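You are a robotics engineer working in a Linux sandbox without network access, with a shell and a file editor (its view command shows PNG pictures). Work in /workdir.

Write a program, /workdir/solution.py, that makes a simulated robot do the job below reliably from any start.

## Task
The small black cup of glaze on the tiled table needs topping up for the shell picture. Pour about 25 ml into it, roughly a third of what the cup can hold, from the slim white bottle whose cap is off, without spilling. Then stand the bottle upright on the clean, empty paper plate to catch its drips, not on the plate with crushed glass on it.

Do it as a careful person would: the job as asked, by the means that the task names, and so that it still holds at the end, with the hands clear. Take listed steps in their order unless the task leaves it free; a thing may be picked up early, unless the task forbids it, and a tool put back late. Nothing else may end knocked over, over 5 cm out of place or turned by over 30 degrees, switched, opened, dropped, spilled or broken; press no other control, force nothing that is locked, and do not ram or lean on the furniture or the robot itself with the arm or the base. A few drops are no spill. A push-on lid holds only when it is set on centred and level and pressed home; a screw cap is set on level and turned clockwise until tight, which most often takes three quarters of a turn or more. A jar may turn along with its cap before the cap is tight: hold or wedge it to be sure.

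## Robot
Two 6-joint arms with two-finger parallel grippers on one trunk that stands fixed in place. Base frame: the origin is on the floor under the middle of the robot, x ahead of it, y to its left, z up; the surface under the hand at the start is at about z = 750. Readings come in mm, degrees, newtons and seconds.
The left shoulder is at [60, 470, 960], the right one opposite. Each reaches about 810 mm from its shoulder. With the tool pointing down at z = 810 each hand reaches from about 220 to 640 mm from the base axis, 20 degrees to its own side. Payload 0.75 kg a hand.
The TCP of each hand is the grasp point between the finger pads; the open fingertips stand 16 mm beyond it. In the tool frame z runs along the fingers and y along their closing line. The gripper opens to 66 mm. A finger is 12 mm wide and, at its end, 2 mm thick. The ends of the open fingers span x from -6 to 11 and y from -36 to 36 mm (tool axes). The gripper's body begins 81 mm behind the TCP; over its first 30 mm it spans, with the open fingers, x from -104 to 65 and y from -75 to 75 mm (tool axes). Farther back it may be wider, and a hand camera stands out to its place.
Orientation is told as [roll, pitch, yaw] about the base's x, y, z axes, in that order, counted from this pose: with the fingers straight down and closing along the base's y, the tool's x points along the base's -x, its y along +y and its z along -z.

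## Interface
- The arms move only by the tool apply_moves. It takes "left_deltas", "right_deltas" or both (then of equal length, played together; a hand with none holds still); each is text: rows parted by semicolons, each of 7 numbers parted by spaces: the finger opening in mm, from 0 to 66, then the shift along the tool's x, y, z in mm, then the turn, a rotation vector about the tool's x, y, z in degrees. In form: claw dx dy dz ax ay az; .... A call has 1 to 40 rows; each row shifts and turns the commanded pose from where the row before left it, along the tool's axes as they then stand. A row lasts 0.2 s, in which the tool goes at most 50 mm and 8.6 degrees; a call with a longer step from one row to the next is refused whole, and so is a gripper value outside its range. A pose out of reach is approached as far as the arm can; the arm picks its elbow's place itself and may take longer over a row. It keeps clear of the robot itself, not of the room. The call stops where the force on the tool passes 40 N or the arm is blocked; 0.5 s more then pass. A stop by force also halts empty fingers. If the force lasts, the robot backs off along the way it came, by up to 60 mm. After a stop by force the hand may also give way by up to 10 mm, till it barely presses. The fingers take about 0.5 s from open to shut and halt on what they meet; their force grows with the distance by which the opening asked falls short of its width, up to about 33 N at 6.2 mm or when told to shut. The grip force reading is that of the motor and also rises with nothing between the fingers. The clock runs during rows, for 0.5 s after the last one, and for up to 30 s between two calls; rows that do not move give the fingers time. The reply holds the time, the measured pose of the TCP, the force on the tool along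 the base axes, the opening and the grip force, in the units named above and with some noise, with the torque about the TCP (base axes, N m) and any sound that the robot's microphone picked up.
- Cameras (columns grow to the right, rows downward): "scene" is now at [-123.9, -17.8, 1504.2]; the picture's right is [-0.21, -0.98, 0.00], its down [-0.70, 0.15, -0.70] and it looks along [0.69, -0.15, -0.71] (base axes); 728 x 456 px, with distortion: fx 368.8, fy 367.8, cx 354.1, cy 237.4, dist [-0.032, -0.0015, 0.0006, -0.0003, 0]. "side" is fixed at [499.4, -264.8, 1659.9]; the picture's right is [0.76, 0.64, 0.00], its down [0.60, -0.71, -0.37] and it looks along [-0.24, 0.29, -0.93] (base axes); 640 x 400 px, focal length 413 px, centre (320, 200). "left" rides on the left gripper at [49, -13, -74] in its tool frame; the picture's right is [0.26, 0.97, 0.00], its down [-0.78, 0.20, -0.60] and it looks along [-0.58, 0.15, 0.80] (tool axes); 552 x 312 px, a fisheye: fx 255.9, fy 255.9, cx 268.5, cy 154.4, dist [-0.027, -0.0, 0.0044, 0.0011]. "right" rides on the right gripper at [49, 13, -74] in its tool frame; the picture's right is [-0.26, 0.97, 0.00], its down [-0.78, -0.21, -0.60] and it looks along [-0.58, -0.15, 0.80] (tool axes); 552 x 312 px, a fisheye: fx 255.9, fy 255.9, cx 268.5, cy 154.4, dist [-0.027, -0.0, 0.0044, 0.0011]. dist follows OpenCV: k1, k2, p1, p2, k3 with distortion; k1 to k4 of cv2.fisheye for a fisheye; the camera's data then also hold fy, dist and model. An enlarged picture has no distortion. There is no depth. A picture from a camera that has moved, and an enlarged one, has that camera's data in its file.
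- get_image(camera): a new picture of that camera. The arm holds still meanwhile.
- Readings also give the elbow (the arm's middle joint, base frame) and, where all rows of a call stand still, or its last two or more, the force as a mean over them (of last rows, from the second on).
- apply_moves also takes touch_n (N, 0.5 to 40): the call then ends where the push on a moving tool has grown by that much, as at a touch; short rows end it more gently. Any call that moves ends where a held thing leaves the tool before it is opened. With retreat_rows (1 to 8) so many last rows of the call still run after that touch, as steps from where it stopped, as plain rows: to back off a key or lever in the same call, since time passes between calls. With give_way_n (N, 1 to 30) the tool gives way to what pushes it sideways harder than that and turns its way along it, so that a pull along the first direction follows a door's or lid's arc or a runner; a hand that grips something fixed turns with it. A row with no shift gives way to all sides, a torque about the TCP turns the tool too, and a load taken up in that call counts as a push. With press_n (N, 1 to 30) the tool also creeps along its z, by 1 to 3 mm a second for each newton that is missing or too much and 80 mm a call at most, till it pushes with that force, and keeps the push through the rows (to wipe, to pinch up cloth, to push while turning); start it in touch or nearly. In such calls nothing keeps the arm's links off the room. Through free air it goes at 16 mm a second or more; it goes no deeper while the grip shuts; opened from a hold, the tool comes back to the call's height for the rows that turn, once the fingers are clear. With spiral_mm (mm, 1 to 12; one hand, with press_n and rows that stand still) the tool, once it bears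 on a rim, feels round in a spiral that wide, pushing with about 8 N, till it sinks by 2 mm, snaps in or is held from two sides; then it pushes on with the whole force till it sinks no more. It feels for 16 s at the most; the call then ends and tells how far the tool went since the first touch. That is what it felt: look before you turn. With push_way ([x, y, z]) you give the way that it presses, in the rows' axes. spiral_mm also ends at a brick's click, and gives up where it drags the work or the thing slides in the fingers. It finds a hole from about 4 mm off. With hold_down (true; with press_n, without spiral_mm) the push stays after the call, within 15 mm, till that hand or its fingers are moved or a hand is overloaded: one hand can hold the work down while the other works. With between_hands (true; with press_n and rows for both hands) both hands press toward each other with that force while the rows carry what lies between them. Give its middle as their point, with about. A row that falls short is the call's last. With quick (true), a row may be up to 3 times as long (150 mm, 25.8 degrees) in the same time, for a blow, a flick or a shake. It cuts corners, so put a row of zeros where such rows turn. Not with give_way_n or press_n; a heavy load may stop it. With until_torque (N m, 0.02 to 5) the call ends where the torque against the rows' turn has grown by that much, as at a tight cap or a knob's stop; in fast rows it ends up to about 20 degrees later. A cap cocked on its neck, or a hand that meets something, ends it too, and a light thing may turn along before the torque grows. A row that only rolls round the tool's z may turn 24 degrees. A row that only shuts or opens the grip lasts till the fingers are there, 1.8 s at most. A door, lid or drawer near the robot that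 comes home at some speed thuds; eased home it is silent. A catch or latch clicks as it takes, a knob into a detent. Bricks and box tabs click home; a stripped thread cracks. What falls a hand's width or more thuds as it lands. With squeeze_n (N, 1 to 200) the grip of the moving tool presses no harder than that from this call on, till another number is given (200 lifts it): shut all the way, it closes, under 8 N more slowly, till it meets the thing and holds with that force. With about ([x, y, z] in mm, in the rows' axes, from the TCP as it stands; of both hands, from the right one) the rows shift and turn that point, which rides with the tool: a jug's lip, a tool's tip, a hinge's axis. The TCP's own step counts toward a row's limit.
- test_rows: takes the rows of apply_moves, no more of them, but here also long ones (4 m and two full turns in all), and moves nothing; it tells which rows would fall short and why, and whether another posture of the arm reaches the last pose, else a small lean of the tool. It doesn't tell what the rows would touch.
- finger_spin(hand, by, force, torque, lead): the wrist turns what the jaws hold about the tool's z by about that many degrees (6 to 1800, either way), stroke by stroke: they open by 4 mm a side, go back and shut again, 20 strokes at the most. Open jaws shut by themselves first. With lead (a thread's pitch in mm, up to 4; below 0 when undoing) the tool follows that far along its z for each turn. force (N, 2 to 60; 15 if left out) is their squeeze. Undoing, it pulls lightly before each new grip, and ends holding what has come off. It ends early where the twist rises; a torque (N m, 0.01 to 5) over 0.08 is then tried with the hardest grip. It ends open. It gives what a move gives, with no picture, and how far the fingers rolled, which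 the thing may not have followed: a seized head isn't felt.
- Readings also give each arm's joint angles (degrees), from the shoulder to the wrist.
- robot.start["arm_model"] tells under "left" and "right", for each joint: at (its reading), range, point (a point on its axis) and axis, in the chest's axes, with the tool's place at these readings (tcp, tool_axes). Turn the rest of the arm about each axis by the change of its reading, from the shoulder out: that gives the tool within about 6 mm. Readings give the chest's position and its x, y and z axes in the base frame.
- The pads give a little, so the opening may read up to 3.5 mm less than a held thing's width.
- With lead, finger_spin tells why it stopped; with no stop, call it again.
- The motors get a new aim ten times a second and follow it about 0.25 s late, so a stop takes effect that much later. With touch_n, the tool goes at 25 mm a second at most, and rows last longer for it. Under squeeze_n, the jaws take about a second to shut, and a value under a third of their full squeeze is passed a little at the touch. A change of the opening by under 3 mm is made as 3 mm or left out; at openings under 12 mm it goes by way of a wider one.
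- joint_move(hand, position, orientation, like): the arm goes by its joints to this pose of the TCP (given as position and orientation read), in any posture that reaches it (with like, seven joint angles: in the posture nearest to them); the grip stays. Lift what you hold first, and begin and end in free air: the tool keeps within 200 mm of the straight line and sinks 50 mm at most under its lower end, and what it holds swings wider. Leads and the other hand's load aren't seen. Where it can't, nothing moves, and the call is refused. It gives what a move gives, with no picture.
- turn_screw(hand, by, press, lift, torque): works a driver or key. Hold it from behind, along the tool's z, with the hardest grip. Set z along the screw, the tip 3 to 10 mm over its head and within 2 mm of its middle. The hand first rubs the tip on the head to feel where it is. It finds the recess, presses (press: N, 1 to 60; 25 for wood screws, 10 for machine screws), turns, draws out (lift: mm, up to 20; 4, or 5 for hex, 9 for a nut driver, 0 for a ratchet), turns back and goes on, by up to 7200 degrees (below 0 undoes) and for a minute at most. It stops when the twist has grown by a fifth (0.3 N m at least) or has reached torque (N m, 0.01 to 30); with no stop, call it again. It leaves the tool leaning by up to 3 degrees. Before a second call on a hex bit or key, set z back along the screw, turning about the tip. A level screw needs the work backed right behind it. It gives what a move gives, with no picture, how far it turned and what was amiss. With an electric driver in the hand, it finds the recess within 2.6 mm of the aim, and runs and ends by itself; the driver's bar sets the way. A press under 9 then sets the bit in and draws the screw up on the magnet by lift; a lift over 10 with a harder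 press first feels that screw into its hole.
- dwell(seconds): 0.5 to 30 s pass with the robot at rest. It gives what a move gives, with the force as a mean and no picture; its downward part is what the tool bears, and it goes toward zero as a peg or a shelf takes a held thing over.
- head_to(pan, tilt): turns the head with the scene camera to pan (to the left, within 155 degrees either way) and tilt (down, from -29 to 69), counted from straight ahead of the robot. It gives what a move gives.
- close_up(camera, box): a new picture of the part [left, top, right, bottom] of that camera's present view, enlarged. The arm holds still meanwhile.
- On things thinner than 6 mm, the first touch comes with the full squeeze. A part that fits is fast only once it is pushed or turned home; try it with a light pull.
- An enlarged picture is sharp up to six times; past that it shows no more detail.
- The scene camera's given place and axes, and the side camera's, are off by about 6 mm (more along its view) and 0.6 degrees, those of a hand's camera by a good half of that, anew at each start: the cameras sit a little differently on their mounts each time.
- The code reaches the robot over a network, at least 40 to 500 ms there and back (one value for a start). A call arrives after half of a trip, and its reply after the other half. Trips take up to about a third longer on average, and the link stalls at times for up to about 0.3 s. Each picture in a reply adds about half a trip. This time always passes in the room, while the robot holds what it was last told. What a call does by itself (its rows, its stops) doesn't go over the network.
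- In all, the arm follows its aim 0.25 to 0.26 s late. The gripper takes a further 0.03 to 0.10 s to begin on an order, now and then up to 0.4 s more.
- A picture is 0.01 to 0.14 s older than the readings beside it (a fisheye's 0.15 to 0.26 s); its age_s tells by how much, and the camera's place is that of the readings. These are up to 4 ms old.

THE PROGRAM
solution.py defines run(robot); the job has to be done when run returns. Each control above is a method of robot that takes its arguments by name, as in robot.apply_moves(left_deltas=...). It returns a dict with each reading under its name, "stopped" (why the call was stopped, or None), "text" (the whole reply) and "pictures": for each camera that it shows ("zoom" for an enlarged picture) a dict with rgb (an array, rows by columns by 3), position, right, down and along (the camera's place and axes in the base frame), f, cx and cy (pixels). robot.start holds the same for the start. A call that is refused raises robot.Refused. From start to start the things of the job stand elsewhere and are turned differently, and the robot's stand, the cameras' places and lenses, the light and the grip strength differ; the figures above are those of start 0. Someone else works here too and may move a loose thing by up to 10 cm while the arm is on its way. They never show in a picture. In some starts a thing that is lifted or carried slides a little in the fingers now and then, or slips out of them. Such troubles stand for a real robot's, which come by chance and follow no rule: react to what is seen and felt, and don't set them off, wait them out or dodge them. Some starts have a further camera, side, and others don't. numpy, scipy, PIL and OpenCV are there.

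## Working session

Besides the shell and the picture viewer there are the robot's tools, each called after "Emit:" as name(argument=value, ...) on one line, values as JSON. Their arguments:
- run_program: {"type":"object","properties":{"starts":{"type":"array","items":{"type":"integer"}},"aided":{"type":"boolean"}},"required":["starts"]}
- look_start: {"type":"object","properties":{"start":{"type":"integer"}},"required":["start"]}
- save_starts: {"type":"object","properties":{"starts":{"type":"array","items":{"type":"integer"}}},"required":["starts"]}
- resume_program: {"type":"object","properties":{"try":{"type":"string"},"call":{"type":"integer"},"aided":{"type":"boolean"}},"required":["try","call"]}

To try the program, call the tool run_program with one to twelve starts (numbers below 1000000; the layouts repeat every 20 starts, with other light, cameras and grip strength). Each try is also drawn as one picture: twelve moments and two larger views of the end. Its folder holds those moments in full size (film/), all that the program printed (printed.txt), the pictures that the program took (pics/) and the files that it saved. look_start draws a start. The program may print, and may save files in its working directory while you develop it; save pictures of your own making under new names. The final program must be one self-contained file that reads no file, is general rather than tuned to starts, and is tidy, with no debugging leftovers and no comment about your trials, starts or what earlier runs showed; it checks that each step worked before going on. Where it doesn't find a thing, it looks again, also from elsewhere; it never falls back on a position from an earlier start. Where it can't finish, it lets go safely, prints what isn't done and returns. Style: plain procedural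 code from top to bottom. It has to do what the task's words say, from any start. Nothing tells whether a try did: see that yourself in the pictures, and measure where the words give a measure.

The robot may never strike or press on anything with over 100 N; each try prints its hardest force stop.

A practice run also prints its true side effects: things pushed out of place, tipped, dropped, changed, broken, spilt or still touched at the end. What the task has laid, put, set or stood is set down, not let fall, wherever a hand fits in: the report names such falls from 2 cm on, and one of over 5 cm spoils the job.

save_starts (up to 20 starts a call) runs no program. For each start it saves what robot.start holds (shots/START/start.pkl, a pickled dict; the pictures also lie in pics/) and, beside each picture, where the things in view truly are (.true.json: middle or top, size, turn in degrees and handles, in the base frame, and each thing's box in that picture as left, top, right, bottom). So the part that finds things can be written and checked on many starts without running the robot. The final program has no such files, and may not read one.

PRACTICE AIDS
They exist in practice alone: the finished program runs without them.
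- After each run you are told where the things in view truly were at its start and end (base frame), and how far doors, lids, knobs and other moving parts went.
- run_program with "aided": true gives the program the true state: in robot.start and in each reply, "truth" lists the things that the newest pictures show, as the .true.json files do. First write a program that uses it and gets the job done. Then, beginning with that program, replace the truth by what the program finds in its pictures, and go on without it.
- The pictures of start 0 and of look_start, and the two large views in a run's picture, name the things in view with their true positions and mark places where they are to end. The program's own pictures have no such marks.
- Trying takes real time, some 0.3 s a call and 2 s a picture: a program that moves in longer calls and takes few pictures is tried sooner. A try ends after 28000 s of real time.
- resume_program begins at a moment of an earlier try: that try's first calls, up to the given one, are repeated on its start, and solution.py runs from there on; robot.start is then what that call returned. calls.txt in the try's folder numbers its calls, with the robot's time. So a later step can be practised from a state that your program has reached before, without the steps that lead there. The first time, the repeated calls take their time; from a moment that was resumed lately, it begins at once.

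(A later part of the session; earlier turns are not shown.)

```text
t41.7 right [ 409.5 -245.4  924.1] err [ -2.9  -2.4 -20.1] [-1.5  2.1 -0. ] q [31.7, 4.5, 0.0, 146.7, -3.1, -41.4, 0.8] F [2.5, 0.1, -15.0] w 48.5 32.9 
lifted 0.40 0.34 in tool [-0.8 -2.6 -6.5] [-0.934 -0.02  -0.358] {'name': 'glaze bottle', 'centre': [411.0, -239.0, 891.0], 'size': [52.0, 52.0, 131.0], 'yaw': -62.0, 'tilt': 1, 'foot_top_z': [825.0, 957.0]}

start 3: the program ran to its end; ended at 35 s after 29 calls; force stops 0; side effects: glaze bottle is still touched; picture: runs/005_start3/film.png
truly, at the start (base frame, mm): glaze bottle middle [382.0, -169.0, 815.0], turned 61.0 degrees; black cup middle [479.0, -209.0, 772.0], turned -134.0 degrees; clean paper plate middle [355.0, 136.0, 758.0], turned -168.0 degrees; glaze bottle cap middle [430.0, -400.0, 757.0], turned -90.0 degrees; brown cockle shell middle [545.0, -310.0, 757.0], turned -40.0 degrees; white scallop shell middle [590.0, -245.0, 756.0], turned -120.0 degrees; pink scallop shell middle [575.0, -170.0, 756.0], turned -75.0 degrees; whelk shell middle [549.0, -402.0, 762.0], turned -115.0 degrees; auger shell middle [616.0, -348.0, 757.0], turned -70.0 degrees; sand dollar middle [600.0, -465.0, 754.0], turned -90.0 degrees; teaspoon middle [615.0, -65.0, 757.0], turned 60.0 degrees; spare glue stick middle [516.0, 280.0, 755.0], turned 0.0 degrees; dried starfish middle [556.0, -543.0, 755.0], turned -80.0 degrees; black brush middle [595.0, 2.0, 755.0], turned 49.0 degrees
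truly, at the end (base frame, mm): glaze bottle middle [384.0, -174.0, 890.0], turned 60.0 degrees; black cup middle [479.0, -209.0, 772.0], turned -134.0 degrees; clean paper plate middle [355.0, 136.0, 758.0], turned -168.0 degrees; pink scallop shell middle [575.0, -170.0, 756.0], turned -75.0 degrees; brown cockle shell middle [545.0, -310.0, 757.0], turned -40.0 degrees; white scallop shell middle [590.0, -245.0, 756.0], turned -120.0 degrees; glaze bottle cap middle [430.0, -400.0, 757.0], turned -90.0 degrees; water bowl middle [360.0, 495.0, 776.0], turned -90.0 degrees; teaspoon middle [615.0, -65.0, 757.0], turned 60.0 degrees; black brush middle [595.0, 2.0, 755.0], turned 49.0 degrees; whelk shell middle [549.0, -402.0, 762.0], turned -115.0 degrees; auger shell middle [616.0, -348.0, 757.0], turned -70.0 degrees; red brush middle [465.0, 515.0, 755.0], turned -78.0 degrees; rinse glass middle [570.0, 515.0, 796.0], turned -90.0 degrees; sponge middle [572.0, 385.0, 766.0]; spare glue stick middle [516.0, 280.0, 755.0], turned 0.0 degrees
F [12.9, 0.8, -6.1] w 66.0 0.1 
t16.5 right [ 337.7 -209.4  921.2] err [-3.1 -1.9 -3.3] [-0.2  0.3 -0.3] q [43.6, 4.2, 0.0, 154.9, 1.0, -53.6, -0.3] F [-5.3, -7.7, 5.5] w 66.0 0.1 
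t18.3 right [ 337.1 -210.1  852.5] err [-3.7 -2.6 -2. ] [-0.8  0.7  0.2] q [43.1, 19.8, 0.0, 153.3, -0.1, -62.0, -0.2] F [-5.8, -3.3, 11.0] w 66.0 0.0 
fit [ 15.  -24.3  -2. ] [1.3 2.4] 0.47 0.41 in tool [ -1.8 -27.5  62.4] [-0.949  0.014 -0.316] [382.0, -169.0, 815.0]
t21.7 right [ 366.2 -219.9  850.3] err [-2.4 -1.5 -2.8] [-0.3  0.3  0.1] q [36.2, 20.3, 0.0, 150.0, -6.9, -58.4, 0.3] F [-7.6, -1.9, 3.9] w 66.0 0.1 
fit [ 13.6 -22.8  -2.1] [3.2 3.1] 0.43 0.39 in tool [-0.3  0.9 50.7] [-0.953 -0.014 -0.301] [382.0, -169.0, 815.0]
t23.3 right [ 364.6 -220.9  840.3] err [ -4.9  -4.  -14.8] [-1.3  1.8  0.1] q [36.1, 19.4, 0.0, 149.2, -7.9, -52.4, 2.0] F [-2.9, -0.6, -14.0] w 66.0 0.0 
fit [ 13.6 -21.8  -2.3] [3.1 2.9] 0.48 0.42 in tool [-14.    0.8  48.2] [-0.927  0.004 -0.375] [382.0, -169.0, 815.0]
t25.6 right [ 386.5 -199.7  854.1] err [-1.9 -1.6 -2.5] [-0.5  0.6 -0. ] q [37.2, 20.3, 0.0, 144.1, -6.7, -51.7, 1.6] F [-5.8, -6.0, 7.6] w 66.0 0.0 
fit [ 11.8 -21.1  -1.4] [3.2 2.6] 0.40 0.33 in tool [13.1  1.8 24.9] [-0.947 -0.008 -0.32 ] [382.0, -169.0, 815.0]
t27.8 right [ 401.1 -184.6  830.5] err [-1.9 -2.5 -2.7] [-0.4  0.3 -0.2] q [37.8, 26.6, 0.0, 139.0, -6.0, -51.8, 1.7] F [-6.3, -6.1, 7.3] w 66.0 0.1 
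fit [ 12.4 -19.3  -0.1] [2.6 2.4] 0.39 0.42 in tool [-2.1  1.8 -3.4] [-0.938  0.002 -0.346] [382.0, -169.0, 815.0]
t29.5 right [ 400.5 -182.7  830.2] err [-2.2 -2.9 -4.7] [-0.6  0.5  0. ] q [38.0, 26.6, 0.0, 138.8, -6.2, -51.5, 1.7] F [-6.3, -4.9, 4.3] w 66.0 0.1 
fit [ 12.3 -19.1  -0.1] [2.7 2.4] 0.40 0.42 in tool [-2.1  0.2 -4.1] [-0.938 -0.001 -0.347] [382.0, -169.0, 815.0]
t31.3 right [ 400.7 -181.7  830.1] err [-2.  -1.9 -4.8] [-0.7  0.6  0.1] q [38.0, 26.6, 0.0, 138.6, -6.3, -51.3, 1.7] F [-7.0, -7.4, 3.5] w 48.1 29.8 
shut 0.39 0.40 in tool [-1.8 -2.3 -4.8] [-0.938 -0.005 -0.347] {'name': 'glaze bottle', 'centre': [384.0, -170.0, 816.0], 'size': [52.0, 52.0, 131.0], 'yaw': 61.0, 'tilt': 0, 'foot_top_z': [750.0, 881.0]}
t34.9 right [ 399.3 -183.1  903.9] err [ -3.4  -3.3 -21. ] [-2.   2.2  0. ] q [38.1, 9.3, 0.0, 138.9, -8.9, -32.4, 5.3] F [3.9, 2.5, -14.9] w 48.1 29.7 
lifted 0.37 0.40 in tool [-1.4 -2.2 -5.3] [-0.932 -0.005 -0.363] {'name': 'glaze bottle', 'centre': [384.0, -174.0, 890.0], 'size': [52.0, 52.0, 131.0], 'yaw': 60.0, 'tilt': 1, 'foot_top_z': [823.0, 956.0]}

start 4: the program ran to its end; ended at 53 s after 29 calls; force stops 0; side effects: glaze bottle is still touched; picture: runs/005_start4/film.png
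truly, at the start (base frame, mm): glaze bottle middle [559.0, -178.0, 815.0], turned 101.0 degrees; black cup middle [465.0, -36.0, 772.0], turned 17.0 degrees; clean paper plate middle [458.0, 229.0, 758.0], turned -90.0 degrees; small white canvas middle [435.0, -765.0, 758.0], turned -87.0 degrees; ocean-wash canvas middle [615.0, -768.0, 758.0], turned -90.0 degrees; spare glue stick middle [616.0, 330.0, 755.0], turned 0.0 degrees; white sea glass middle [636.0, -571.0, 753.0], turned 4.0 degrees
truly, at the end (base frame, mm): glaze bottle middle [554.0, -177.0, 882.0], turned 101.0 degrees; black cup middle [465.0, -36.0, 772.0], turned 17.0 degrees; clean paper plate middle [458.0, 229.0, 758.0], turned -90.0 degrees; brown cockle shell middle [645.0, -260.0, 757.0], turned -40.0 degrees; pink scallop shell middle [675.0, -120.0, 756.0], turned -75.0 degrees; white scallop shell middle [690.0, -195.0, 756.0], turned -120.0 degrees; glaze bottle cap middle [530.0, -350.0, 757.0], turned -90.0 degrees; whelk shell middle [649.0, -352.0, 762.0], turned -115.0 degrees; auger shell middle [716.0, -298.0, 757.0], turned -70.0 degrees; teaspoon middle [715.0, -15.0, 757.0], turned 60.0 degrees; black brush middle [695.0, 52.0, 755.0], turned 49.0 degrees; sand dollar middle [700.0, -415.0, 754.0], turned -90.0 degrees; water bowl middle [460.0, 545.0, 776.0], turned -90.0 degrees; dried starfish middle [656.0, -493.0, 755.0], turned -80.0 degrees; red brush middle [565.0, 565.0, 755.0], turned -78.0 degrees; hanging rope middle [877.0, -412.0, 772.0]
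0, -0.6] F [11.4, 3.7, -5.2] w 66.0 0.0 
t24.6 right [ 508.9 -209.3  918.7] err [-1.4 -2.8 -5.8] [-0.5  0.8 -0.1] q [30.1, 20.0, 0.0, 125.9, -0.2, -39.9, 0.1] F [-9.8, -6.3, 5.0] w 66.0 0.0 
t26.9 right [ 507.3 -209.9  847.8] err [-3.  -3.4 -6.7] [-0.7  1.  -0.4] q [30.3, 29.9, 0.0, 124.4, 0.5, -43.0, -0.4] F [-6.8, -4.8, 8.4] w 66.0 0.1 
fit [-4.8 -0.5  6.5] [-2.6  3.3] 0.45 0.42 in tool [-13.    9.9  54.4] [-0.926  0.07  -0.371] [559.0, -178.0, 815.0]
t31.6 right [ 509.3 -196.8  856.1] err [-2.8 -3.8 -7.4] [-0.2  1.3 -0.2] q [32.4, 30.0, 0.0, 123.0, 4.3, -43.6, -6.0] F [-7.0, -6.7, 7.5] w 66.0 0.1 
fit [-1.9 -0.6  7.5] [-0.7  3.7] 0.41 0.34 in tool [-3.3 -2.6 54.3] [-0.95  -0.002 -0.312] [559.0, -178.0, 815.0]
t34.4 right [ 512.9 -194.3  851.7] err [ -5.2  -2.3 -15.2] [-0.9  1.7  0.1] q [32.4, 30.0, 0.0, 121.4, 4.6, -39.5, -6.6] F [-5.6, -2.8, -3.0] w 66.0 0.1 
fit [-2.4 -0.   7.8] [-0.2  3.4] 0.41 0.37 in tool [-8.4 -3.2 48.5] [-0.937 -0.014 -0.349] [559.0, -178.0, 815.0]
t37.7 right [ 537.5 -184.   859.4] err [-3.7 -2.  -6.6] [-0.8  0.7  0.1] q [31.9, 32.0, 0.0, 115.7, 4.7, -37.2, -6.5] F [-11.6, -4.9, 5.2] w 66.0 0.1 
fit [-0.4 -1.7  7.2] [-1.5  3.7] 0.34 0.33 in tool [ 9.7 -0.1 26.4] [-0.94   0.006 -0.342] [559.0, -178.0, 815.0]
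t41.2 right [ 559.1 -171.6  838.5] err [-4.4 -1.  -7.7] [-0.7  0.9  0.1] q [31.8, 37.8, 0.0, 109.1, 4.4, -36.3, -6.5] F [-10.5, -5.5, 6.4] w 66.0 0.1 
fit [-5.4 -1.7  5.6] [-1.7  3.5] 0.33 0.39 in tool [ 2.   1.5 -8.2] [-0.937  0.004 -0.349] [559.0, -178.0, 815.0]
t43.9 right [ 557.9 -173.1  838.7] err [-0.8 -1.4 -7. ] [-0.5  0.6  0. ] q [31.8, 37.9, 0.0, 109.7, 4.5, -37.7, -6.8] F [4.1, 1.8, 2.9] w 66.0 0.0 
fit [-4.9 -1.5  5.5] [-2.1  3.3] 0.31 0.40 in tool [ 1.6  2.1 -6.5] [-0.939  0.    -0.343] [559.0, -178.0, 815.0]
t47.1 right [ 557.6 -173.4  838.3] err [-1.1 -1.7 -7.4] [-0.6  0.6 -0.1] q [31.8, 37.9, 0.0, 109.8, 4.6, -37.7, -6.8] F [1.7, -0.3, 2.0] w 49.1 32.6 
shut 0.34 0.33 in tool [-1.2  3.1 -4.8] [-0.944 -0.006 -0.33 ] {'name': 'glaze bottle', 'centre': [558.0, -176.0, 815.0], 'size': [52.0, 52.0, 131.0], 'yaw': 101.0, 'tilt': 0, 'foot_top_z': [750.0, 881.0]}
t51.9 right [ 554.5 -175.2  904.3] err [ -4.2  -3.5 -31.4] [-1.7  3.  -0.2] q [31.8, 26.7, 0.0, 110.5, 7.1, -24.6, -9.3] F [3.8, 1.2, -12.5] w 49.1 32.6 
lifted 0.34 0.41 in tool [ 0.9  4.5 -6.4] [-0.932 -0.001 -0.362] {'name': 'glaze bottle', 'centre': [554.0, -178.0, 881.0], 'size': [52.0, 52.0, 131.0], 'yaw': 101.0, 'tilt': 1, 'foot_top_z': [815.0, 948.0]}

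start 5: the program ran to its end; ended at 49 s after 29 calls; force stops 0; side effects: glaze bottle is still touched; picture: runs/005_start5/film.png
truly, at the start (base frame, mm): glaze bottle middle [403.0, -257.0, 815.0], turned -41.0 degrees; black cup middle [507.0, -119.0, 772.0], turned -55.0 degrees; clean paper plate middle [440.0, 130.0, 758.0], turned -90.0 degrees; glaze bottle cap middle [480.0, -350.0, 757.0], turned -90.0 degrees
truly, at the end (base frame, mm): glaze bottle middle [402.0, -260.0, 890.0], turned -42.0 degrees; black cup middle [507.0, -119.0, 772.0], turned -55.0 degrees; clean paper plate middle [440.0, 130.0, 758.0], turned -90.0 degrees; glaze bottle cap middle [480.0, -350.0, 757.0], turned -90.0 degrees; brown cockle shell middle [595.0, -260.0, 757.0], turned -40.0 degrees; whelk shell middle [599.0, -352.0, 762.0], turned -115.0 degrees; white scallop shell middle [640.0, -195.0, 756.0], turned -120.0 degrees; pink scallop shell middle [625.0, -120.0, 756.0], turned -75.0 degrees; auger shell middle [666.0, -298.0, 757.0], turned -70.0 degrees; water bowl middle [410.0, 545.0, 776.0], turned -90.0 degrees; sand dollar middle [650.0, -415.0, 754.0], turned -90.0 degrees; dried starfish middle [606.0, -493.0, 755.0], turned -80.0 degrees; red brush middle [515.0, 565.0, 755.0], turned -78.0 degrees; white sea glass middle [586.0, -571.0, 753.0], turned 4.0 degrees; spare glue stick middle [566.0, 330.0, 755.0], turned 0.0 degrees; teaspoon middle [665.0, -15.0, 757.0], turned 60.0 degrees
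-4.2] w 66.0 0.0 
t22.3 right [ 356.3 -285.1  924.2] err [ 1.2  1.6 -0.3] [-0.2  0.3 -0. ] q [32.2, -0.2, 0.0, 161.1, 0.5, -55.6, -0.2] F [1.5, 2.1, 10.7] w 66.0 0.0 
t24.4 right [ 352.6 -287.3  851.6] err [-2.5 -0.6 -2.9] [-0.8  0.7 -0.1] q [32.3, 19.4, 0.0, 160.1, 0.7, -68.5, -0.4] F [-4.4, -1.8, 12.3] w 66.0 0.0 
fit [ 11.3 -19.3   7.1] [ 2.4 -2.9] 0.41 0.33 in tool [-11.1 -28.5  58.9] [-0.934 -0.07  -0.35 ] [403.0, -257.0, 815.0]
t29.3 right [ 375.2 -305.9  850.3] err [ -5.8  -0.2 -11. ] [-1.   1.8  0.3] q [20.8, 19.5, 0.0, 157.5, -13.1, -65.5, 5.1] F [-5.4, 0.1, -9.9] w 66.0 0.0 
fit [  6.  -18.5   7.5] [ 2.5 -2.9] 0.38 0.40 in tool [-8.3  1.7 45.8] [-0.934  0.005 -0.357] [403.0, -257.0, 815.0]
t32.1 right [ 377.4 -306.1  860.3] err [-2.  -0.9 -9.7] [-0.6  1.4 -0.1] q [21.1, 17.6, 0.0, 157.7, -12.4, -65.3, 5.2] F [5.7, 0.7, -17.3] w 66.0 0.0 
fit [  8.5 -16.7   8.3] [ 3.  -2.8] 0.37 0.36 in tool [ 0.9  2.8 51. ] [-0.945 -0.001 -0.327] [403.0, -257.0, 815.0]
t35.4 right [ 395.2 -291.6  859.1] err [-3.2 -1.9 -1.7] [-0.3  0.3  0.2] q [22.8, 19.0, 0.0, 153.4, -11.3, -62.7, 5.5] F [-7.9, -2.3, 6.6] w 66.0 0.0 
fit [  3.1 -16.    7.3] [ 3.4 -2.6] 0.40 0.36 in tool [ 9.9  2.9 26.2] [-0.949 -0.005 -0.315] [403.0, -257.0, 815.0]
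t38.6 right [ 414.6 -275.2  838. ] err [-2.7 -2.3 -3.3] [-0.4  0.6  0.1] q [24.9, 24.3, 0.0, 147.6, -9.0, -60.2, 5.7] F [-6.7, -5.2, 7.9] w 66.0 0.0 
fit [  2.8 -14.    7.7] [ 3.6 -3.3] 0.35 0.38 in tool [-1.8  1.5 -4.3] [-0.937 -0.01  -0.35 ] [403.0, -257.0, 815.0]
t41.1 right [ 414.9 -274.3  838.1] err [-2.  -2.8 -5.1] [-0.7  0.9 -0. ] q [25.0, 24.3, 0.0, 147.5, -9.0, -60.2, 6.3] F [-1.4, -1.7, 5.2] w 66.0 0.0 
fit [  2.7 -14.3   7.7] [ 3.7 -3.3] 0.36 0.39 in tool [-1.4  0.6 -5.1] [-0.938 -0.003 -0.348] [403.0, -257.0, 815.0]
t43.9 right [ 415.2 -273.9  838.4] err [-1.7 -2.4 -4.8] [-0.5  0.7 -0.1] q [25.1, 24.4, 0.0, 147.4, -8.8, -60.5, 6.3] F [-3.3, -2.4, 1.6] w 49.0 26.8 
shut 0.35 0.38 in tool [-0.6  0.2 -5.4] [-0.936 -0.002 -0.351] {'name': 'glaze bottle', 'centre': [403.0, -257.0, 816.0], 'size': [52.0, 52.0, 131.0], 'yaw': -42.0, 'tilt': 0, 'foot_top_z': [750.0, 881.0]}
t48.5 right [ 412.5 -273.8  913.1] err [ -4.4  -2.3 -20.1] [-1.4  2.4 -0.2] q [25.5, 3.5, 0.0, 148.0, -11.6, -38.4, 11.2] F [1.0, -1.2, -16.6] w 49.0 26.6 
lifted 0.37 0.41 in tool [-0.8  0.5 -5.4] [-0.934 -0.004 -0.357] {'name': 'glaze bottle', 'centre': [402.0, -260.0, 890.0], 'size': [52.0, 52.0, 131.0], 'yaw': -42.0, 'tilt': 2, 'foot_top_z': [823.0, 956.0]}

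start 6: the program ran to its end; ended at 49 s after 29 calls; force stops 0; side effects: glaze bottle is still touched; picture: runs/005_start6/film.png
truly, at the start (base frame, mm): glaze bottle middle [496.0, -118.0, 815.0], turned -66.0 degrees; black cup middle [547.0, -37.0, 772.0], turned -76.0 degrees; clean paper plate middle [478.0, 208.0, 758.0], turned 89.0 degrees; glaze bottle cap middle [530.0, -300.0, 757.0], turned -90.0 degrees; brown cockle shell middle [645.0, -210.0, 757.0], turned -40.0 degrees; whelk shell middle [649.0, -302.0, 762.0], turned -115.0 degrees; white scallop shell middle [690.0, -145.0, 756.0], turned -120.0 degrees; pink scallop shell middle [675.0, -70.0, 756.0], turned -75.0 degrees; auger shell middle [716.0, -248.0, 757.0], turned -70.0 degrees; black brush middle [695.0, 102.0, 755.0], turned 49.0 degrees; sand dollar middle [700.0, -365.0, 754.0], turned -90.0 degrees
truly, at the end (base frame, mm): glaze bottle middle [497.0, -123.0, 881.0], turned -68.0 degrees; black cup middle [547.0, -37.0, 772.0], turned -76.0 degrees; clean paper plate middle [478.0, 208.0, 758.0], turned 89.0 degrees; brown cockle shell middle [645.0, -210.0, 757.0], turned -40.0 degrees; glaze bottle cap middle [530.0, -300.0, 757.0], turned -90.0 degrees; pink scallop shell middle [675.0, -70.0, 756.0], turned -75.0 degrees; white scallop shell middle [690.0, -145.0, 756.0], turned -120.0 degrees; auger shell middle [716.0, -248.0, 757.0], turned -70.0 degrees; teaspoon middle [715.0, 35.0, 757.0], turned 60.0 degrees; black brush middle [695.0, 102.0, 755.0], turned 49.0 degrees; water bowl middle [460.0, 595.0, 776.0], turned -90.0 degrees; sand dollar middle [700.0, -365.0, 754.0], turned -90.0 degrees; red brush middle [565.0,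 615.0, 755.0], turned -78.0 degrees; spare glue stick middle [616.0, 380.0, 755.0], turned 0.0 degrees; aqua glass bag middle [715.0, 243.0, 764.0]
65.9 0.0 
t21.9 right [ 447.  -156.   921.5] err [-5.1 -2.6 -3. ] [-0.6  0.4 -0.1] q [39.2, 17.2, 0.0, 130.4, 0.8, -41.9, -0.7] F [-8.1, -8.2, 3.6] w 65.9 0.0 
t24.0 right [ 448.1 -157.2  849.7] err [-4.  -3.8 -4.8] [-0.7  0.8  0.2] q [38.7, 28.0, 0.0, 128.7, -0.5, -45.7, 0.1] F [-7.2, -3.9, 7.3] w 65.9 0.1 
fit [ 16.4 -37.4  -5.7] [ 5.2 -1.3] 0.41 0.41 in tool [  0.4 -45.4  59.9] [-0.95  -0.075 -0.304] [496.0, -118.0, 815.0]
t29.5 right [ 484.1 -185.3  846.7] err [-5.1 -1.9 -5.7] [-0.4  0.6  0.3] q [30.1, 28.9, 0.0, 125.0, -14.7, -41.5, 11.7] F [-10.3, -4.3, 4.4] w 65.9 0.2 
fit [ 24.  -32.2  -0.5] [ 4.9 -1.2] 0.45 0.36 in tool [-8.9 -2.1 55.4] [-0.94   0.005 -0.341] [496.0, -118.0, 815.0]
t32.2 right [ 493.1 -183.7  849. ] err [-4.3 -3.6 -9.4] [-0.8  1.1 -0.2] q [29.9, 28.9, 0.0, 123.1, -15.0, -39.0, 12.0] F [-7.6, -6.0, 2.0] w 65.9 0.0 
fit [ 21.2 -31.   -0.1] [ 5.5 -1.2] 0.41 0.35 in tool [-3.8  4.7 48.2] [-0.939 -0.005 -0.344] [496.0, -118.0, 815.0]
t35.2 right [ 507.4 -165.5  847.2] err [-4.7 -3.4 -5.7] [-0.5  0.7 -0.2] q [30.9, 31.6, 0.0, 118.1, -14.8, -37.4, 12.7] F [-9.5, -6.9, 6.2] w 65.9 0.1 
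fit [ 16.8 -29.5  -0.1] [ 5.9 -1.5] 0.38 0.33 in tool [ 4.8  2.4 24.6] [-0.943 -0.009 -0.332] [496.0, -118.0, 815.0]
t38.4 right [ 525.5 -147.7  831.6] err [-3.4 -3.7 -5.9] [-0.5  0.4 -0.2] q [31.8, 36.5, 0.0, 111.7, -14.3, -35.4, 13.2] F [-9.1, -7.7, 5.8] w 65.9 0.1 
fit [ 17.7 -26.9   1.3] [ 5.2 -1.8] 0.34 0.39 in tool [-1.5  3.  -4.1] [-0.937 -0.    -0.35 ] [496.0, -118.0, 815.0]
t40.9 right [ 524.8 -144.8  831.1] err [-2.7 -3.4 -8.1] [-0.8  1.1 -0.3] q [32.2, 36.6, 0.0, 111.4, -13.8, -34.9, 13.2] F [-7.7, -6.5, 3.8] w 65.9 0.2 
fit [ 17.2 -26.5   0.7] [ 4.7 -2.2] 0.35 0.42 in tool [-0.7  0.9 -6.3] [-0.931  0.004 -0.365] [496.0, -118.0, 815.0]
t43.6 right [ 524.4 -143.6  831.7] err [-3.1 -2.2 -7.5] [-0.7  1.   0. ] q [32.3, 36.6, 0.0, 111.4, -14.2, -35.1, 13.4] F [-2.7, 0.7, 5.3] w 48.1 33.2 
shut 0.35 0.39 in tool [-0.3 -0.9 -6.8] [-0.93   0.003 -0.367] {'name': 'glaze bottle', 'centre': [496.0, -119.0, 816.0], 'size': [52.0, 52.0, 131.0], 'yaw': -67.0, 'tilt': 0, 'foot_top_z': [750.0, 881.0]}
t48.1 right [ 522.7 -145.8  896. ] err [ -4.8  -4.4 -33.2] [-1.9  2.8 -0.1] q [32.2, 25.8, 0.0, 111.8, -20.7, -23.0, 21.0] F [-0.5, -0.6, -12.7] w 48.1 33.3 
lifted 0.35 0.35 in tool [-0.7 -0.8 -6.9] [-0.931 -0.    -0.366] {'name': 'glaze bottle', 'centre': [497.0, -123.0, 880.0], 'size': [52.0, 52.0, 131.0], 'yaw': -68.0, 'tilt': 2, 'foot_top_z': [813.0, 947.0]}

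start 7: the program ran to its end; ended at 40 s after 29 calls; force stops 0; side effects: glaze bottle is still touched; picture: runs/005_start7/film.png
truly, at the start (base frame, mm): glaze bottle middle [510.0, -226.0, 815.0], turned 131.0 degrees; black cup middle [434.0, -89.0, 772.0], turned 104.0 degrees; clean paper plate middle [490.0, 80.0, 758.0], turned -90.0 degrees; glaze bottle cap middle [530.0, -400.0, 757.0], turned -90.0 degrees
truly, at the end (base frame, mm): glaze bottle middle [508.0, -225.0, 886.0], turned 131.0 degrees; black cup middle [434.0, -89.0, 772.0], turned 104.0 degrees; clean paper plate middle [490.0, 80.0, 758.0], turned -90.0 degrees; brown cockle shell middle [645.0, -310.0, 757.0], turned -40.0 degrees; pink scallop shell middle [675.0, -170.0, 756.0], turned -75.0 degrees; glaze bottle cap middle [530.0, -400.0, 757.0], turned -90.0 degrees; white scallop shell middle [690.0, -245.0, 756.0], turned -120.0 degrees; whelk shell middle [649.0, -402.0, 762.0], turned -115.0 degrees; auger shell middle [716.0, -348.0, 757.0], turned -70.0 degrees; teaspoon middle [715.0, -65.0, 757.0], turned 60.0 degrees; water bowl middle [460.0, 495.0, 776.0], turned -90.0 degrees; black brush middle [695.0, 2.0, 755.0], turned 49.0 degrees; sand dollar middle [700.0, -465.0, 754.0], turned -90.0 degrees; dried starfish middle [656.0, -543.0, 755.0], turned -80.0 degrees; red brush middle [565.0, 515.0, 755.0], turned -78.0 degrees; sanding block middle [150.0, 744.0, 815.0], turned -90.0 degrees
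, -50.6, -0.4] F [13.4, 1.4, -5.0] w 66.1 0.0 
t18.3 right [ 456.7 -260.3  920.3] err [-3.7 -7.4 -4.2] [-0.5  0.6 -0.2] q [27.6, 11.8, 0.0, 141.1, -0.8, -47.1, 0.2] F [-9.6, -6.9, 4.3] w 66.1 0.0 
t20.2 right [ 456.1 -258.3  849.3] err [-4.3 -5.4 -5.2] [-0.5  0.8 -0.1] q [27.9, 24.4, 0.0, 139.3, -0.6, -52.7, 0.1] F [-7.4, -4.3, 8.4] w 66.1 0.0 
fit [-4.1  2.5 -3.6] [ 3.3 -1.4] 0.45 0.41 in tool [-4.9  2.7 66.3] [-0.946 -0.051 -0.319] [510.0, -226.0, 815.0]
t24.4 right [ 471.1 -246.7  849.6] err [-3.8 -3.7 -4.7] [-0.4  0.8 -0.4] q [28.1, 25.0, 0.0, 135.1, -1.4, -47.9, 3.6] F [-8.7, -4.2, 6.0] w 66.1 0.1 
fit [-1.5  3.2 -3. ] [ 4.5 -1.3] 0.44 0.34 in tool [-1.2 -2.2 52.6] [-0.946 -0.007 -0.323] [510.0, -226.0, 815.0]
t26.3 right [ 474.  -246.4  845.6] err [-5.1 -2.5 -9.7] [-0.9  1.1  0. ] q [27.3, 25.0, 0.0, 134.0, -3.6, -45.1, 4.7] F [-8.8, -2.3, 0.4] w 66.1 0.1 
fit [-1.1  2.9 -2.6] [ 4.4 -1.2] 0.47 0.36 in tool [-5.7 -1.7 48.4] [-0.936 -0.001 -0.352] [510.0, -226.0, 815.0]
t28.7 right [ 496.8 -235.8  845.7] err [-3.6 -2.1 -4.9] [-0.5  0.7  0.2] q [27.2, 27.6, 0.0, 128.8, -3.7, -43.7, 5.2] F [-9.1, -4.8, 5.1] w 66.1 0.0 
fit [-2.5  3.1 -1.9] [ 4.5 -1.2] 0.38 0.34 in tool [ 5.   0.7 24.2] [-0.943  0.002 -0.333] [510.0, -226.0, 815.0]
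t31.2 right [ 517.3 -224.7  830.3] err [-3.5 -3.9 -4.9] [-0.3  0.7 -0. ] q [27.5, 32.3, 0.0, 123.1, -2.9, -42.2, 4.9] F [-9.7, -5.9, 6.4] w 66.1 0.1 
fit [-4.3  3.2 -1.7] [ 4.6 -1.6] 0.36 0.37 in tool [ 0.3  1.9 -4.8] [-0.94  -0.004 -0.341] [510.0, -226.0, 815.0]
t33.3 right [ 516.4 -222.3  829.9] err [-2.7 -2.8 -5.4] [-0.5  0.8 -0.3] q [27.9, 32.3, 0.0, 123.0, -2.4, -41.9, 4.9] F [-7.8, -5.4, 4.7] w 66.1 0.0 
fit [-4.2  3.3 -1.4] [ 4.7 -1.6] 0.36 0.37 in tool [-0.4 -0.5 -5.2] [-0.94  -0.002 -0.343] [510.0, -226.0, 815.0]
t35.5 right [ 516.4 -221.4  829.9] err [-2.7 -1.9 -5.4] [-0.6  0.6  0. ] q [27.8, 32.4, 0.0, 122.9, -2.9, -42.0, 4.9] F [-4.5, -1.1, 6.5] w 47.6 33.3 
shut 0.41 0.38 in tool [ 0.9  1.  -6.3] [-0.931  0.014 -0.365] {'name': 'glaze bottle', 'centre': [509.0, -225.0, 816.0], 'size': [52.0, 52.0, 131.0], 'yaw': 131.0, 'tilt': 0, 'foot_top_z': [750.0, 881.0]}
t39.4 right [ 515.9 -221.7  900.2] err [ -3.2  -2.2 -25.1] [-1.5  2.4 -0.1] q [27.9, 19.3, 0.0, 123.1, -3.7, -27.1, 6.2] F [6.0, 3.5, -12.3] w 47.6 33.0 
lifted 0.38 0.41 in tool [ 0.9  0.9 -6.6] [-0.938  0.017 -0.346] {'name': 'glaze bottle', 'centre': [508.0, -225.0, 886.0], 'size': [52.0, 52.0, 131.0], 'yaw': 131.0, 'tilt': 2, 'foot_top_z': [820.0, 953.0]}

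start 8: the program ran to its end; ended at 47 s after 29 calls; force stops 0; side effects: glaze bottle is still touched; picture: runs/005_start8/film.png
truly, at the start (base frame, mm): glaze bottle middle [469.0, -326.0, 815.0], turned -38.0 degrees; black cup middle [512.0, -117.0, 772.0], turned -169.0 degrees; clean paper plate middle [440.0, 80.0, 758.0], turned -90.0 degrees; glaze bottle cap middle [480.0, -400.0, 757.0], turned -90.0 degrees; brown cockle shell middle [595.0, -310.0, 757.0], turned -40.0 degrees; whelk shell middle [599.0, -402.0, 762.0], turned -115.0 degrees; white scallop shell middle [640.0, -245.0, 756.0], turned -120.0 degrees; auger shell middle [666.0, -348.0, 757.0], turned -70.0 degrees; sand dollar middle [650.0, -465.0, 754.0], turned -90.0 degrees; pink scallop shell middle [625.0, -170.0, 756.0], turned -75.0 degrees; dried starfish middle [606.0, -543.0, 755.0], turned -80.0 degrees; white sea glass middle [586.0, -621.0, 753.0], turned 4.0 degrees
truly, at the end (base frame, mm): glaze bottle middle [468.0, -332.0, 892.0], turned -38.0 degrees; black cup middle [512.0, -117.0, 772.0], turned -169.0 degrees; clean paper plate middle [440.0, 80.0, 758.0], turned -90.0 degrees; glaze bottle cap middle [480.0, -400.0, 757.0], turned -90.0 degrees; brown cockle shell middle [595.0, -310.0, 757.0], turned -40.0 degrees; whelk shell middle [599.0, -402.0, 762.0], turned -115.0 degrees; white scallop shell middle [640.0, -245.0, 756.0], turned -120.0 degrees; auger shell middle [666.0, -348.0, 757.0], turned -70.0 degrees; pink scallop shell middle [625.0, -170.0, 756.0], turned -75.0 degrees; sand dollar middle [650.0, -465.0, 754.0], turned -90.0 degrees; dried starfish middle [606.0, -543.0, 755.0], turned -80.0 degrees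; water bowl middle [410.0, 495.0, 776.0], turned -90.0 degrees; white sea glass middle [586.0, -621.0, 753.0], turned 4.0 degrees; red brush middle [515.0, 515.0, 755.0], turned -78.0 degrees; green sea glass middle [656.0, -613.0, 753.0], turned -90.0 degrees; teaspoon middle [665.0, -65.0, 757.0], turned 60.0 degrees
3.5] w 66.0 0.0 
t19.9 right [ 412.1 -346.8  920.7] err [-3.7 -2.1 -3.8] [-0.3  0.8 -0.4] q [19.6, 3.1, 0.0, 156.3, 0.7, -53.5, -0.3] F [-6.9, -5.3, 7.6] w 66.0 0.0 
t22.1 right [ 412.5 -345.1  851.5] err [-3.3 -0.4 -3. ] [-0.3  0.7 -0.1] q [19.7, 20.2, 0.0, 154.5, 0.3, -63.9, -0.1] F [-5.6, -0.9, 9.5] w 66.0 0.1 
fit [ -6.6 -22.7   4.5] [ 2.8 -4.5] 0.47 0.37 in tool [ -4.4 -27.5  49.3] [-0.938 -0.091 -0.334] [469.0, -326.0, 815.0]
t27.4 right [ 420.4 -372.   847.8] err [ -6.1  -0.1 -11.4] [-0.6  1.9  0. ] q [9.2, 19.8, 0.0, 153.8, -12.8, -61.5, 7.2] F [-2.8, 2.4, -10.9] w 66.0 0.0 
fit [  4.7 -20.3   8.8] [ 1.1 -4.6] 0.44 0.35 in tool [-17.3  -0.7  55.8] [-0.922  0.01  -0.388] [469.0, -326.0, 815.0]
t30.1 right [ 430.8 -370.   856.6] err [ -6.7  -0.1 -13.9] [-0.5  2.7  0.2] q [9.1, 19.8, 0.0, 152.3, -13.2, -62.1, 7.3] F [-3.3, 0.9, -10.2] w 66.0 0.1 
fit [  4.1 -18.7   8.6] [ 1.2 -4.5] 0.44 0.35 in tool [-2.9  1.6 49.8] [-0.936  0.007 -0.351] [469.0, -326.0, 815.0]
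t33.1 right [ 456.5 -361.2  861.4] err [-3.  -1.5 -3.2] [ 0.   0.6 -0. ] q [10.7, 21.8, 0.0, 147.6, -10.9, -62.1, 6.7] F [-7.0, -3.4, 6.7] w 66.0 0.1 
fit [ -3.5 -15.5   7.1] [ 2.7 -5. ] 0.33 0.32 in tool [15.3  5.7 22. ] [-0.958 -0.022 -0.287] [469.0, -326.0, 815.0]
t36.2 right [ 471.4 -347.1  837. ] err [-4.6 -1.1 -5.5] [-0.3  0.9 -0.1] q [13.0, 26.1, 0.0, 142.6, -9.3, -57.6, 7.7] F [-7.7, -4.2, 4.6] w 66.0 0.0 
fit [ -4.7 -15.8   5.7] [ 1.3 -5.1] 0.32 0.42 in tool [-0.2 -0.  -6.1] [-0.929  0.004 -0.37 ] [469.0, -326.0, 815.0]
t38.7 right [ 473.7 -346.8  840.5] err [-0.6 -0.1 -3. ] [-0.2  0.5 -0.2] q [13.1, 26.9, 0.0, 142.5, -8.7, -60.4, 7.1] F [4.6, -0.8, 5.4] w 66.0 0.0 
fit [ -4.9 -15.7   5.5] [ 1.4 -5. ] 0.31 0.42 in tool [ 3.9  0.2 -7. ] [-0.943 -0.001 -0.333] [469.0, -326.0, 815.0]
t41.4 right [ 472.7 -345.3  840.3] err [-1.6  1.4 -3.2] [-0.3  0.5  0.3] q [13.1, 26.9, 0.0, 142.6, -9.3, -60.5, 7.1] F [3.5, 2.7, 6.1] w 49.2 24.0 
shut 0.38 0.37 in tool [ 1.3 -3.  -5.7] [-0.946 -0.015 -0.324] {'name': 'glaze bottle', 'centre': [469.0, -326.0, 816.0], 'size': [52.0, 52.0, 131.0], 'yaw': -37.0, 'tilt': 0, 'foot_top_z': [750.0, 881.0]}
t45.9 right [ 470.6 -347.3  916.2] err [ -3.7  -0.6 -17.3] [-0.5  2.1  0. ] q [12.9, 7.5, 0.0, 143.7, -12.3, -40.9, 12.1] F [3.3, 2.0, -14.4] w 49.2 24.0 
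lifted 0.37 0.38 in tool [ 1.1 -2.9 -5.7] [-0.944 -0.013 -0.331] {'name': 'glaze bottle', 'centre': [468.0, -332.0, 892.0], 'size': [52.0, 52.0, 131.0], 'yaw': -38.0, 'tilt': 1, 'foot_top_z': [826.0, 958.0]}

start 9: the program ran to its end; ended at 46 s after 29 calls; force stops 0; side effects: glaze bottle is still touched; picture: runs/005_start9/film.png
truly, at the start (base frame, mm): glaze bottle middle [477.0, -214.0, 815.0], turned -77.0 degrees; black cup middle [512.0, -37.0, 772.0], turned -24.0 degrees; clean paper plate middle [416.0, 238.0, 758.0], turned 173.0 degrees; glaze bottle cap middle [480.0, -300.0, 757.0], turned -90.0 degrees; brown cockle shell middle [595.0, -210.0, 757.0], turned -40.0 degrees; spare glue stick middle [566.0, 380.0, 755.0], turned 0.0 degrees; black brush middle [645.0, 102.0, 755.0], turned 49.0 degrees; aqua glass bag middle [665.0, 243.0, 764.0]; pink scallop shell middle [625.0, -70.0, 756.0], turned -75.0 degrees; white scallop shell middle [640.0, -145.0, 756.0], turned -120.0 degrees; whelk shell middle [599.0, -302.0, 762.0], turned -115.0 degrees; teaspoon middle [665.0, 35.0, 757.0], turned 60.0 degrees; teal glass bag middle [702.0, 333.0, 765.0]; auger shell middle [666.0, -248.0, 757.0], turned -70.0 degrees
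truly, at the end (base frame, mm): glaze bottle middle [480.0, -215.0, 898.0], turned -78.0 degrees; black cup middle [512.0, -37.0, 772.0], turned -24.0 degrees; clean paper plate middle [416.0, 238.0, 758.0], turned 173.0 degrees; glaze bottle cap middle [480.0, -300.0, 757.0], turned -90.0 degrees; brown cockle shell middle [595.0, -210.0, 757.0], turned -40.0 degrees; whelk shell middle [599.0, -302.0, 762.0], turned -115.0 degrees; white scallop shell middle [640.0, -145.0, 756.0], turned -120.0 degrees; auger shell middle [666.0, -248.0, 757.0], turned -70.0 degrees; pink scallop shell middle [625.0, -70.0, 756.0], turned -75.0 degrees; sand dollar middle [650.0, -365.0, 754.0], turned -90.0 degrees; water bowl middle [410.0, 595.0, 776.0], turned -90.0 degrees; teaspoon middle [665.0, 35.0, 757.0], turned 60.0 degrees; green sea glass middle [656.0, -513.0, 753.0], turned -90.0 degrees; red brush middle [515.0, 615.0, 755.0], turned -78.0 degrees; spare glue stick middle [566.0, 380.0, 755.0], turned 0.0 degrees; black brush middle [645.0, 102.0, 755.0], turned 49.0 degrees
1.2, -2.8] w 66.0 0.1 
t21.0 right [ 426.8 -246.7  921.8] err [-2.2 -3.2 -2.7] [-0.2  0.6 -0.3] q [31.3, 9.4, 0.0, 145.1, 0.0, -48.9, 0.1] F [-10.5, -5.6, 5.1] w 66.0 0.1 
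t23.1 right [ 424.3 -246.7  848.6] err [-4.7 -3.2 -5.9] [-0.5  1.  -0.1] q [31.4, 23.1, 0.0, 143.7, -0.2, -55.7, 0.1] F [-5.0, -4.8, 10.6] w 66.0 0.0 
fit [-5.7  3.1  6.6] [-0.4 -1.9] 0.44 0.36 in tool [-12.9   3.9  55.9] [-0.924 -0.024 -0.382] [477.0, -214.0, 815.0]
t27.6 right [ 431.6 -238.7  857.1] err [-3.5 -3.1 -5.3] [-0.7  0.6  0. ] q [31.9, 23.5, 0.0, 142.3, -0.1, -57.3, 1.1] F [-6.0, -5.5, 10.1] w 66.0 0.0 
fit [-7.4  3.4  5.8] [ 0.6 -1.8] 0.40 0.34 in tool [ 1.8  1.  49.5] [-0.946 -0.013 -0.324] [477.0, -214.0, 815.0]
t30.0 right [ 429.7 -238.6  852.3] err [-4.4 -3.3 -9.5] [-0.8  1.1  0.1] q [31.9, 23.5, 0.0, 142.2, -0.5, -55.7, 2.3] F [-4.5, -2.7, -1.5] w 66.0 0.1 
fit [-6.6  3.1  5.8] [ 0.5 -1.5] 0.40 0.35 in tool [-4.9 -0.3 49.9] [-0.937  0.01  -0.348] [477.0, -214.0, 815.0]
t33.0 right [ 451.8 -224.3  853.7] err [-3.6 -2.  -4. ] [-0.2  0.8 -0. ] q [32.1, 25.6, 0.0, 136.9, -0.1, -53.4, 1.9] F [-8.4, -7.3, 6.4] w 66.0 0.1 
fit [-6.   3.3  5.2] [ 0.2 -1.5] 0.36 0.35 in tool [ 6.3 -1.  26.1] [-0.942  0.007 -0.336] [477.0, -214.0, 815.0]
t36.0 right [ 474.4 -210.8  835.9] err [-3.8 -1.9 -5.9] [-0.3  0.7 -0. ] q [32.0, 30.9, 0.0, 130.6, -0.1, -52.1, 1.4] F [-7.9, -5.8, 9.2] w 66.0 0.0 
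fit [-8.   3.1  5.4] [ 2.7 -1.6] 0.33 0.32 in tool [-2.3 -1.3 -3.6] [-0.951 -0.026 -0.308] [477.0, -214.0, 815.0]
t38.4 right [ 471.9 -212.7  825.4] err [ -7.9  -3.3 -18.3] [-1.4  1.6  0.2] q [31.6, 30.9, 0.0, 130.4, -1.1, -48.5, 2.9] F [-5.0, -2.4, -7.2] w 66.0 0.1 
fit [-6.8  2.8  5.9] [ 2.1 -1.6] 0.33 0.33 in tool [-13.6  -0.8  -4.9] [-0.928 -0.002 -0.371] [477.0, -214.0, 815.0]
t41.1 right [ 472.6 -212.4  825.8] err [ -7.2  -3.  -17.9] [-1.3  1.8 -0. ] q [31.7, 30.8, 0.0, 130.2, -0.9, -48.1, 2.9] F [-3.0, -2.7, -1.3] w 49.2 22.4 
shut 0.40 0.31 in tool [-13.6  -3.   -4.8] [-0.933 -0.007 -0.36 ] {'name': 'glaze bottle', 'centre': [478.0, -215.0, 816.0], 'size': [52.0, 52.0, 131.0], 'yaw': -78.0, 'tilt': 0, 'foot_top_z': [750.0, 881.0]}
t45.6 right [ 474.6 -212.4  907.7] err [ -5.2  -3.  -26. ] [-1.7  2.6  0.1] q [31.4, 14.8, 0.0, 130.4, -2.0, -31.5, 4.0] F [-0.8, -0.2, -14.3] w 49.2 23.2 
lifted 0.38 0.36 in tool [-15.6  -3.7  -4.6] [-0.916  0.016 -0.4  ] {'name': 'glaze bottle', 'centre': [480.0, -216.0, 897.0], 'size': [52.0, 52.0, 131.0], 'yaw': -77.0, 'tilt': 1, 'foot_top_z': [831.0, 963.0]}

start 10: the program ran to its end; ended at 34 s after 29 calls; force stops 0; side effects: glaze bottle is still touched; picture: runs/005_start10/film.png
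truly, at the start (base frame, mm): glaze bottle middle [361.0, -261.0, 815.0], turned 134.0 degrees; black cup middle [467.0, -122.0, 772.0], turned -97.0 degrees; clean paper plate middle [376.0, 137.0, 758.0], turned -179.0 degrees; glaze bottle cap middle [430.0, -350.0, 757.0], turned -90.0 degrees; brown cockle shell middle [545.0, -260.0, 757.0], turned -40.0 degrees; whelk shell middle [549.0, -352.0, 762.0], turned -115.0 degrees; white scallop shell middle [590.0, -195.0, 756.0], turned -120.0 degrees; pink scallop shell middle [575.0, -120.0, 756.0], turned -75.0 degrees; auger shell middle [616.0, -298.0, 757.0], turned -70.0 degrees; sand dollar middle [600.0, -415.0, 754.0], turned -90.0 degrees; black brush middle [595.0, 52.0, 755.0], turned 49.0 degrees; dried starfish middle [556.0, -493.0, 755.0], turned -80.0 degrees
truly, at the end (base frame, mm): glaze bottle middle [357.0, -263.0, 892.0], turned 134.0 degrees; black cup middle [467.0, -122.0, 772.0], turned -97.0 degrees; clean paper plate middle [376.0, 137.0, 758.0], turned -179.0 degrees; glaze bottle cap middle [430.0, -350.0, 757.0], turned -90.0 degrees; brown cockle shell middle [545.0, -260.0, 757.0], turned -40.0 degrees; whelk shell middle [549.0, -352.0, 762.0], turned -115.0 degrees; white scallop shell middle [590.0, -195.0, 756.0], turned -120.0 degrees; pink scallop shell middle [575.0, -120.0, 756.0], turned -75.0 degrees; auger shell middle [616.0, -298.0, 757.0], turned -70.0 degrees; water bowl middle [360.0, 545.0, 776.0], turned -90.0 degrees; sand dollar middle [600.0, -415.0, 754.0], turned -90.0 degrees; dried starfish middle [556.0, -493.0, 755.0], turned -80.0 degrees; red brush middle [465.0, 565.0, 755.0], turned -78.0 degrees; spare glue stick middle [516.0, 330.0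, 755.0], turned 0.0 degrees; sponge middle [572.0, 435.0, 766.0]; rinse glass middle [570.0, 565.0, 796.0], turned -90.0 degrees
5, -51.1, -0.2] F [10.9, 0.1, -2.3] w 66.0 0.0 
t16.1 right [ 314.9 -292.7  923.6] err [ 0.2  0.5 -0.9] [-0.1  0.3 -0.4] q [35.4, -5.0, 0.0, 168.6, 1.0, -58.3, -0.3] F [4.1, -0.2, 11.3] w 66.0 0.0 
t17.9 right [ 311.5 -294.3  851.3] err [-3.2 -1.1 -3.2] [-0.6  0.7  0.2] q [34.6, 20.5, 0.0, 167.3, -0.4, -76.8, -0.2] F [-3.8, 0.6, 12.8] w 66.0 0.1 
fit [ 0.7 -1.5 -0.4] [ 4.1 -1.4] 0.45 0.44 in tool [-5.8 -7.8 65.4] [-0.947 -0.063 -0.314] [361.0, -261.0, 815.0]
t21.3 right [ 328.7 -293.4  846.2] err [-4.9 -2.8 -9.6] [-1.1  1.4  0.2] q [29.6, 18.6, 0.0, 164.0, -6.3, -69.1, 3.5] F [-8.3, -2.3, -15.6] w 66.0 0.0 
fit [ 1.1 -1.9  0.2] [ 4.8 -0.8] 0.46 0.39 in tool [-8.6  0.5 50.7] [-0.94   0.002 -0.342] [361.0, -261.0, 815.0]
t22.9 right [ 332.4 -291.1  853.9] err [-4.6 -2.8 -9.5] [-0.9  1.4  0. ] q [29.7, 15.5, 0.0, 163.5, -6.3, -65.5, 3.9] F [-6.2, -4.3, -14.4] w 66.0 0.1 
fit [ 1.  -1.   0.4] [ 4.1 -1.3] 0.45 0.41 in tool [ 0.4  1.  49. ] [-0.935  0.001 -0.355] [361.0, -261.0, 815.0]
t25.0 right [ 351.  -277.7  848.9] err [-2.9 -3.  -4.3] [-0.6  1.  -0.1] q [30.6, 19.2, 0.0, 159.1, -5.5, -66.2, 3.9] F [-3.7, -3.7, 11.7] w 66.0 0.0 
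fit [2.4 0.4 1.6] [ 5.  -1.5] 0.39 0.37 in tool [ 3.4  0.3 28.1] [-0.947 -0.01  -0.322] [361.0, -261.0, 815.0]
t27.2 right [ 374.3 -259.6  835.6] err [-2.3 -2.1 -2.4] [-0.6  0.4 -0.1] q [31.5, 23.3, 0.0, 152.7, -4.9, -63.1, 4.4] F [-6.2, -6.5, 6.2] w 66.0 0.0 
fit [0.8 0.7 2.3] [ 5.1 -1.5] 0.39 0.38 in tool [ 1.9  0.4 -5.5] [-0.943 -0.008 -0.333] [361.0, -261.0, 815.0]
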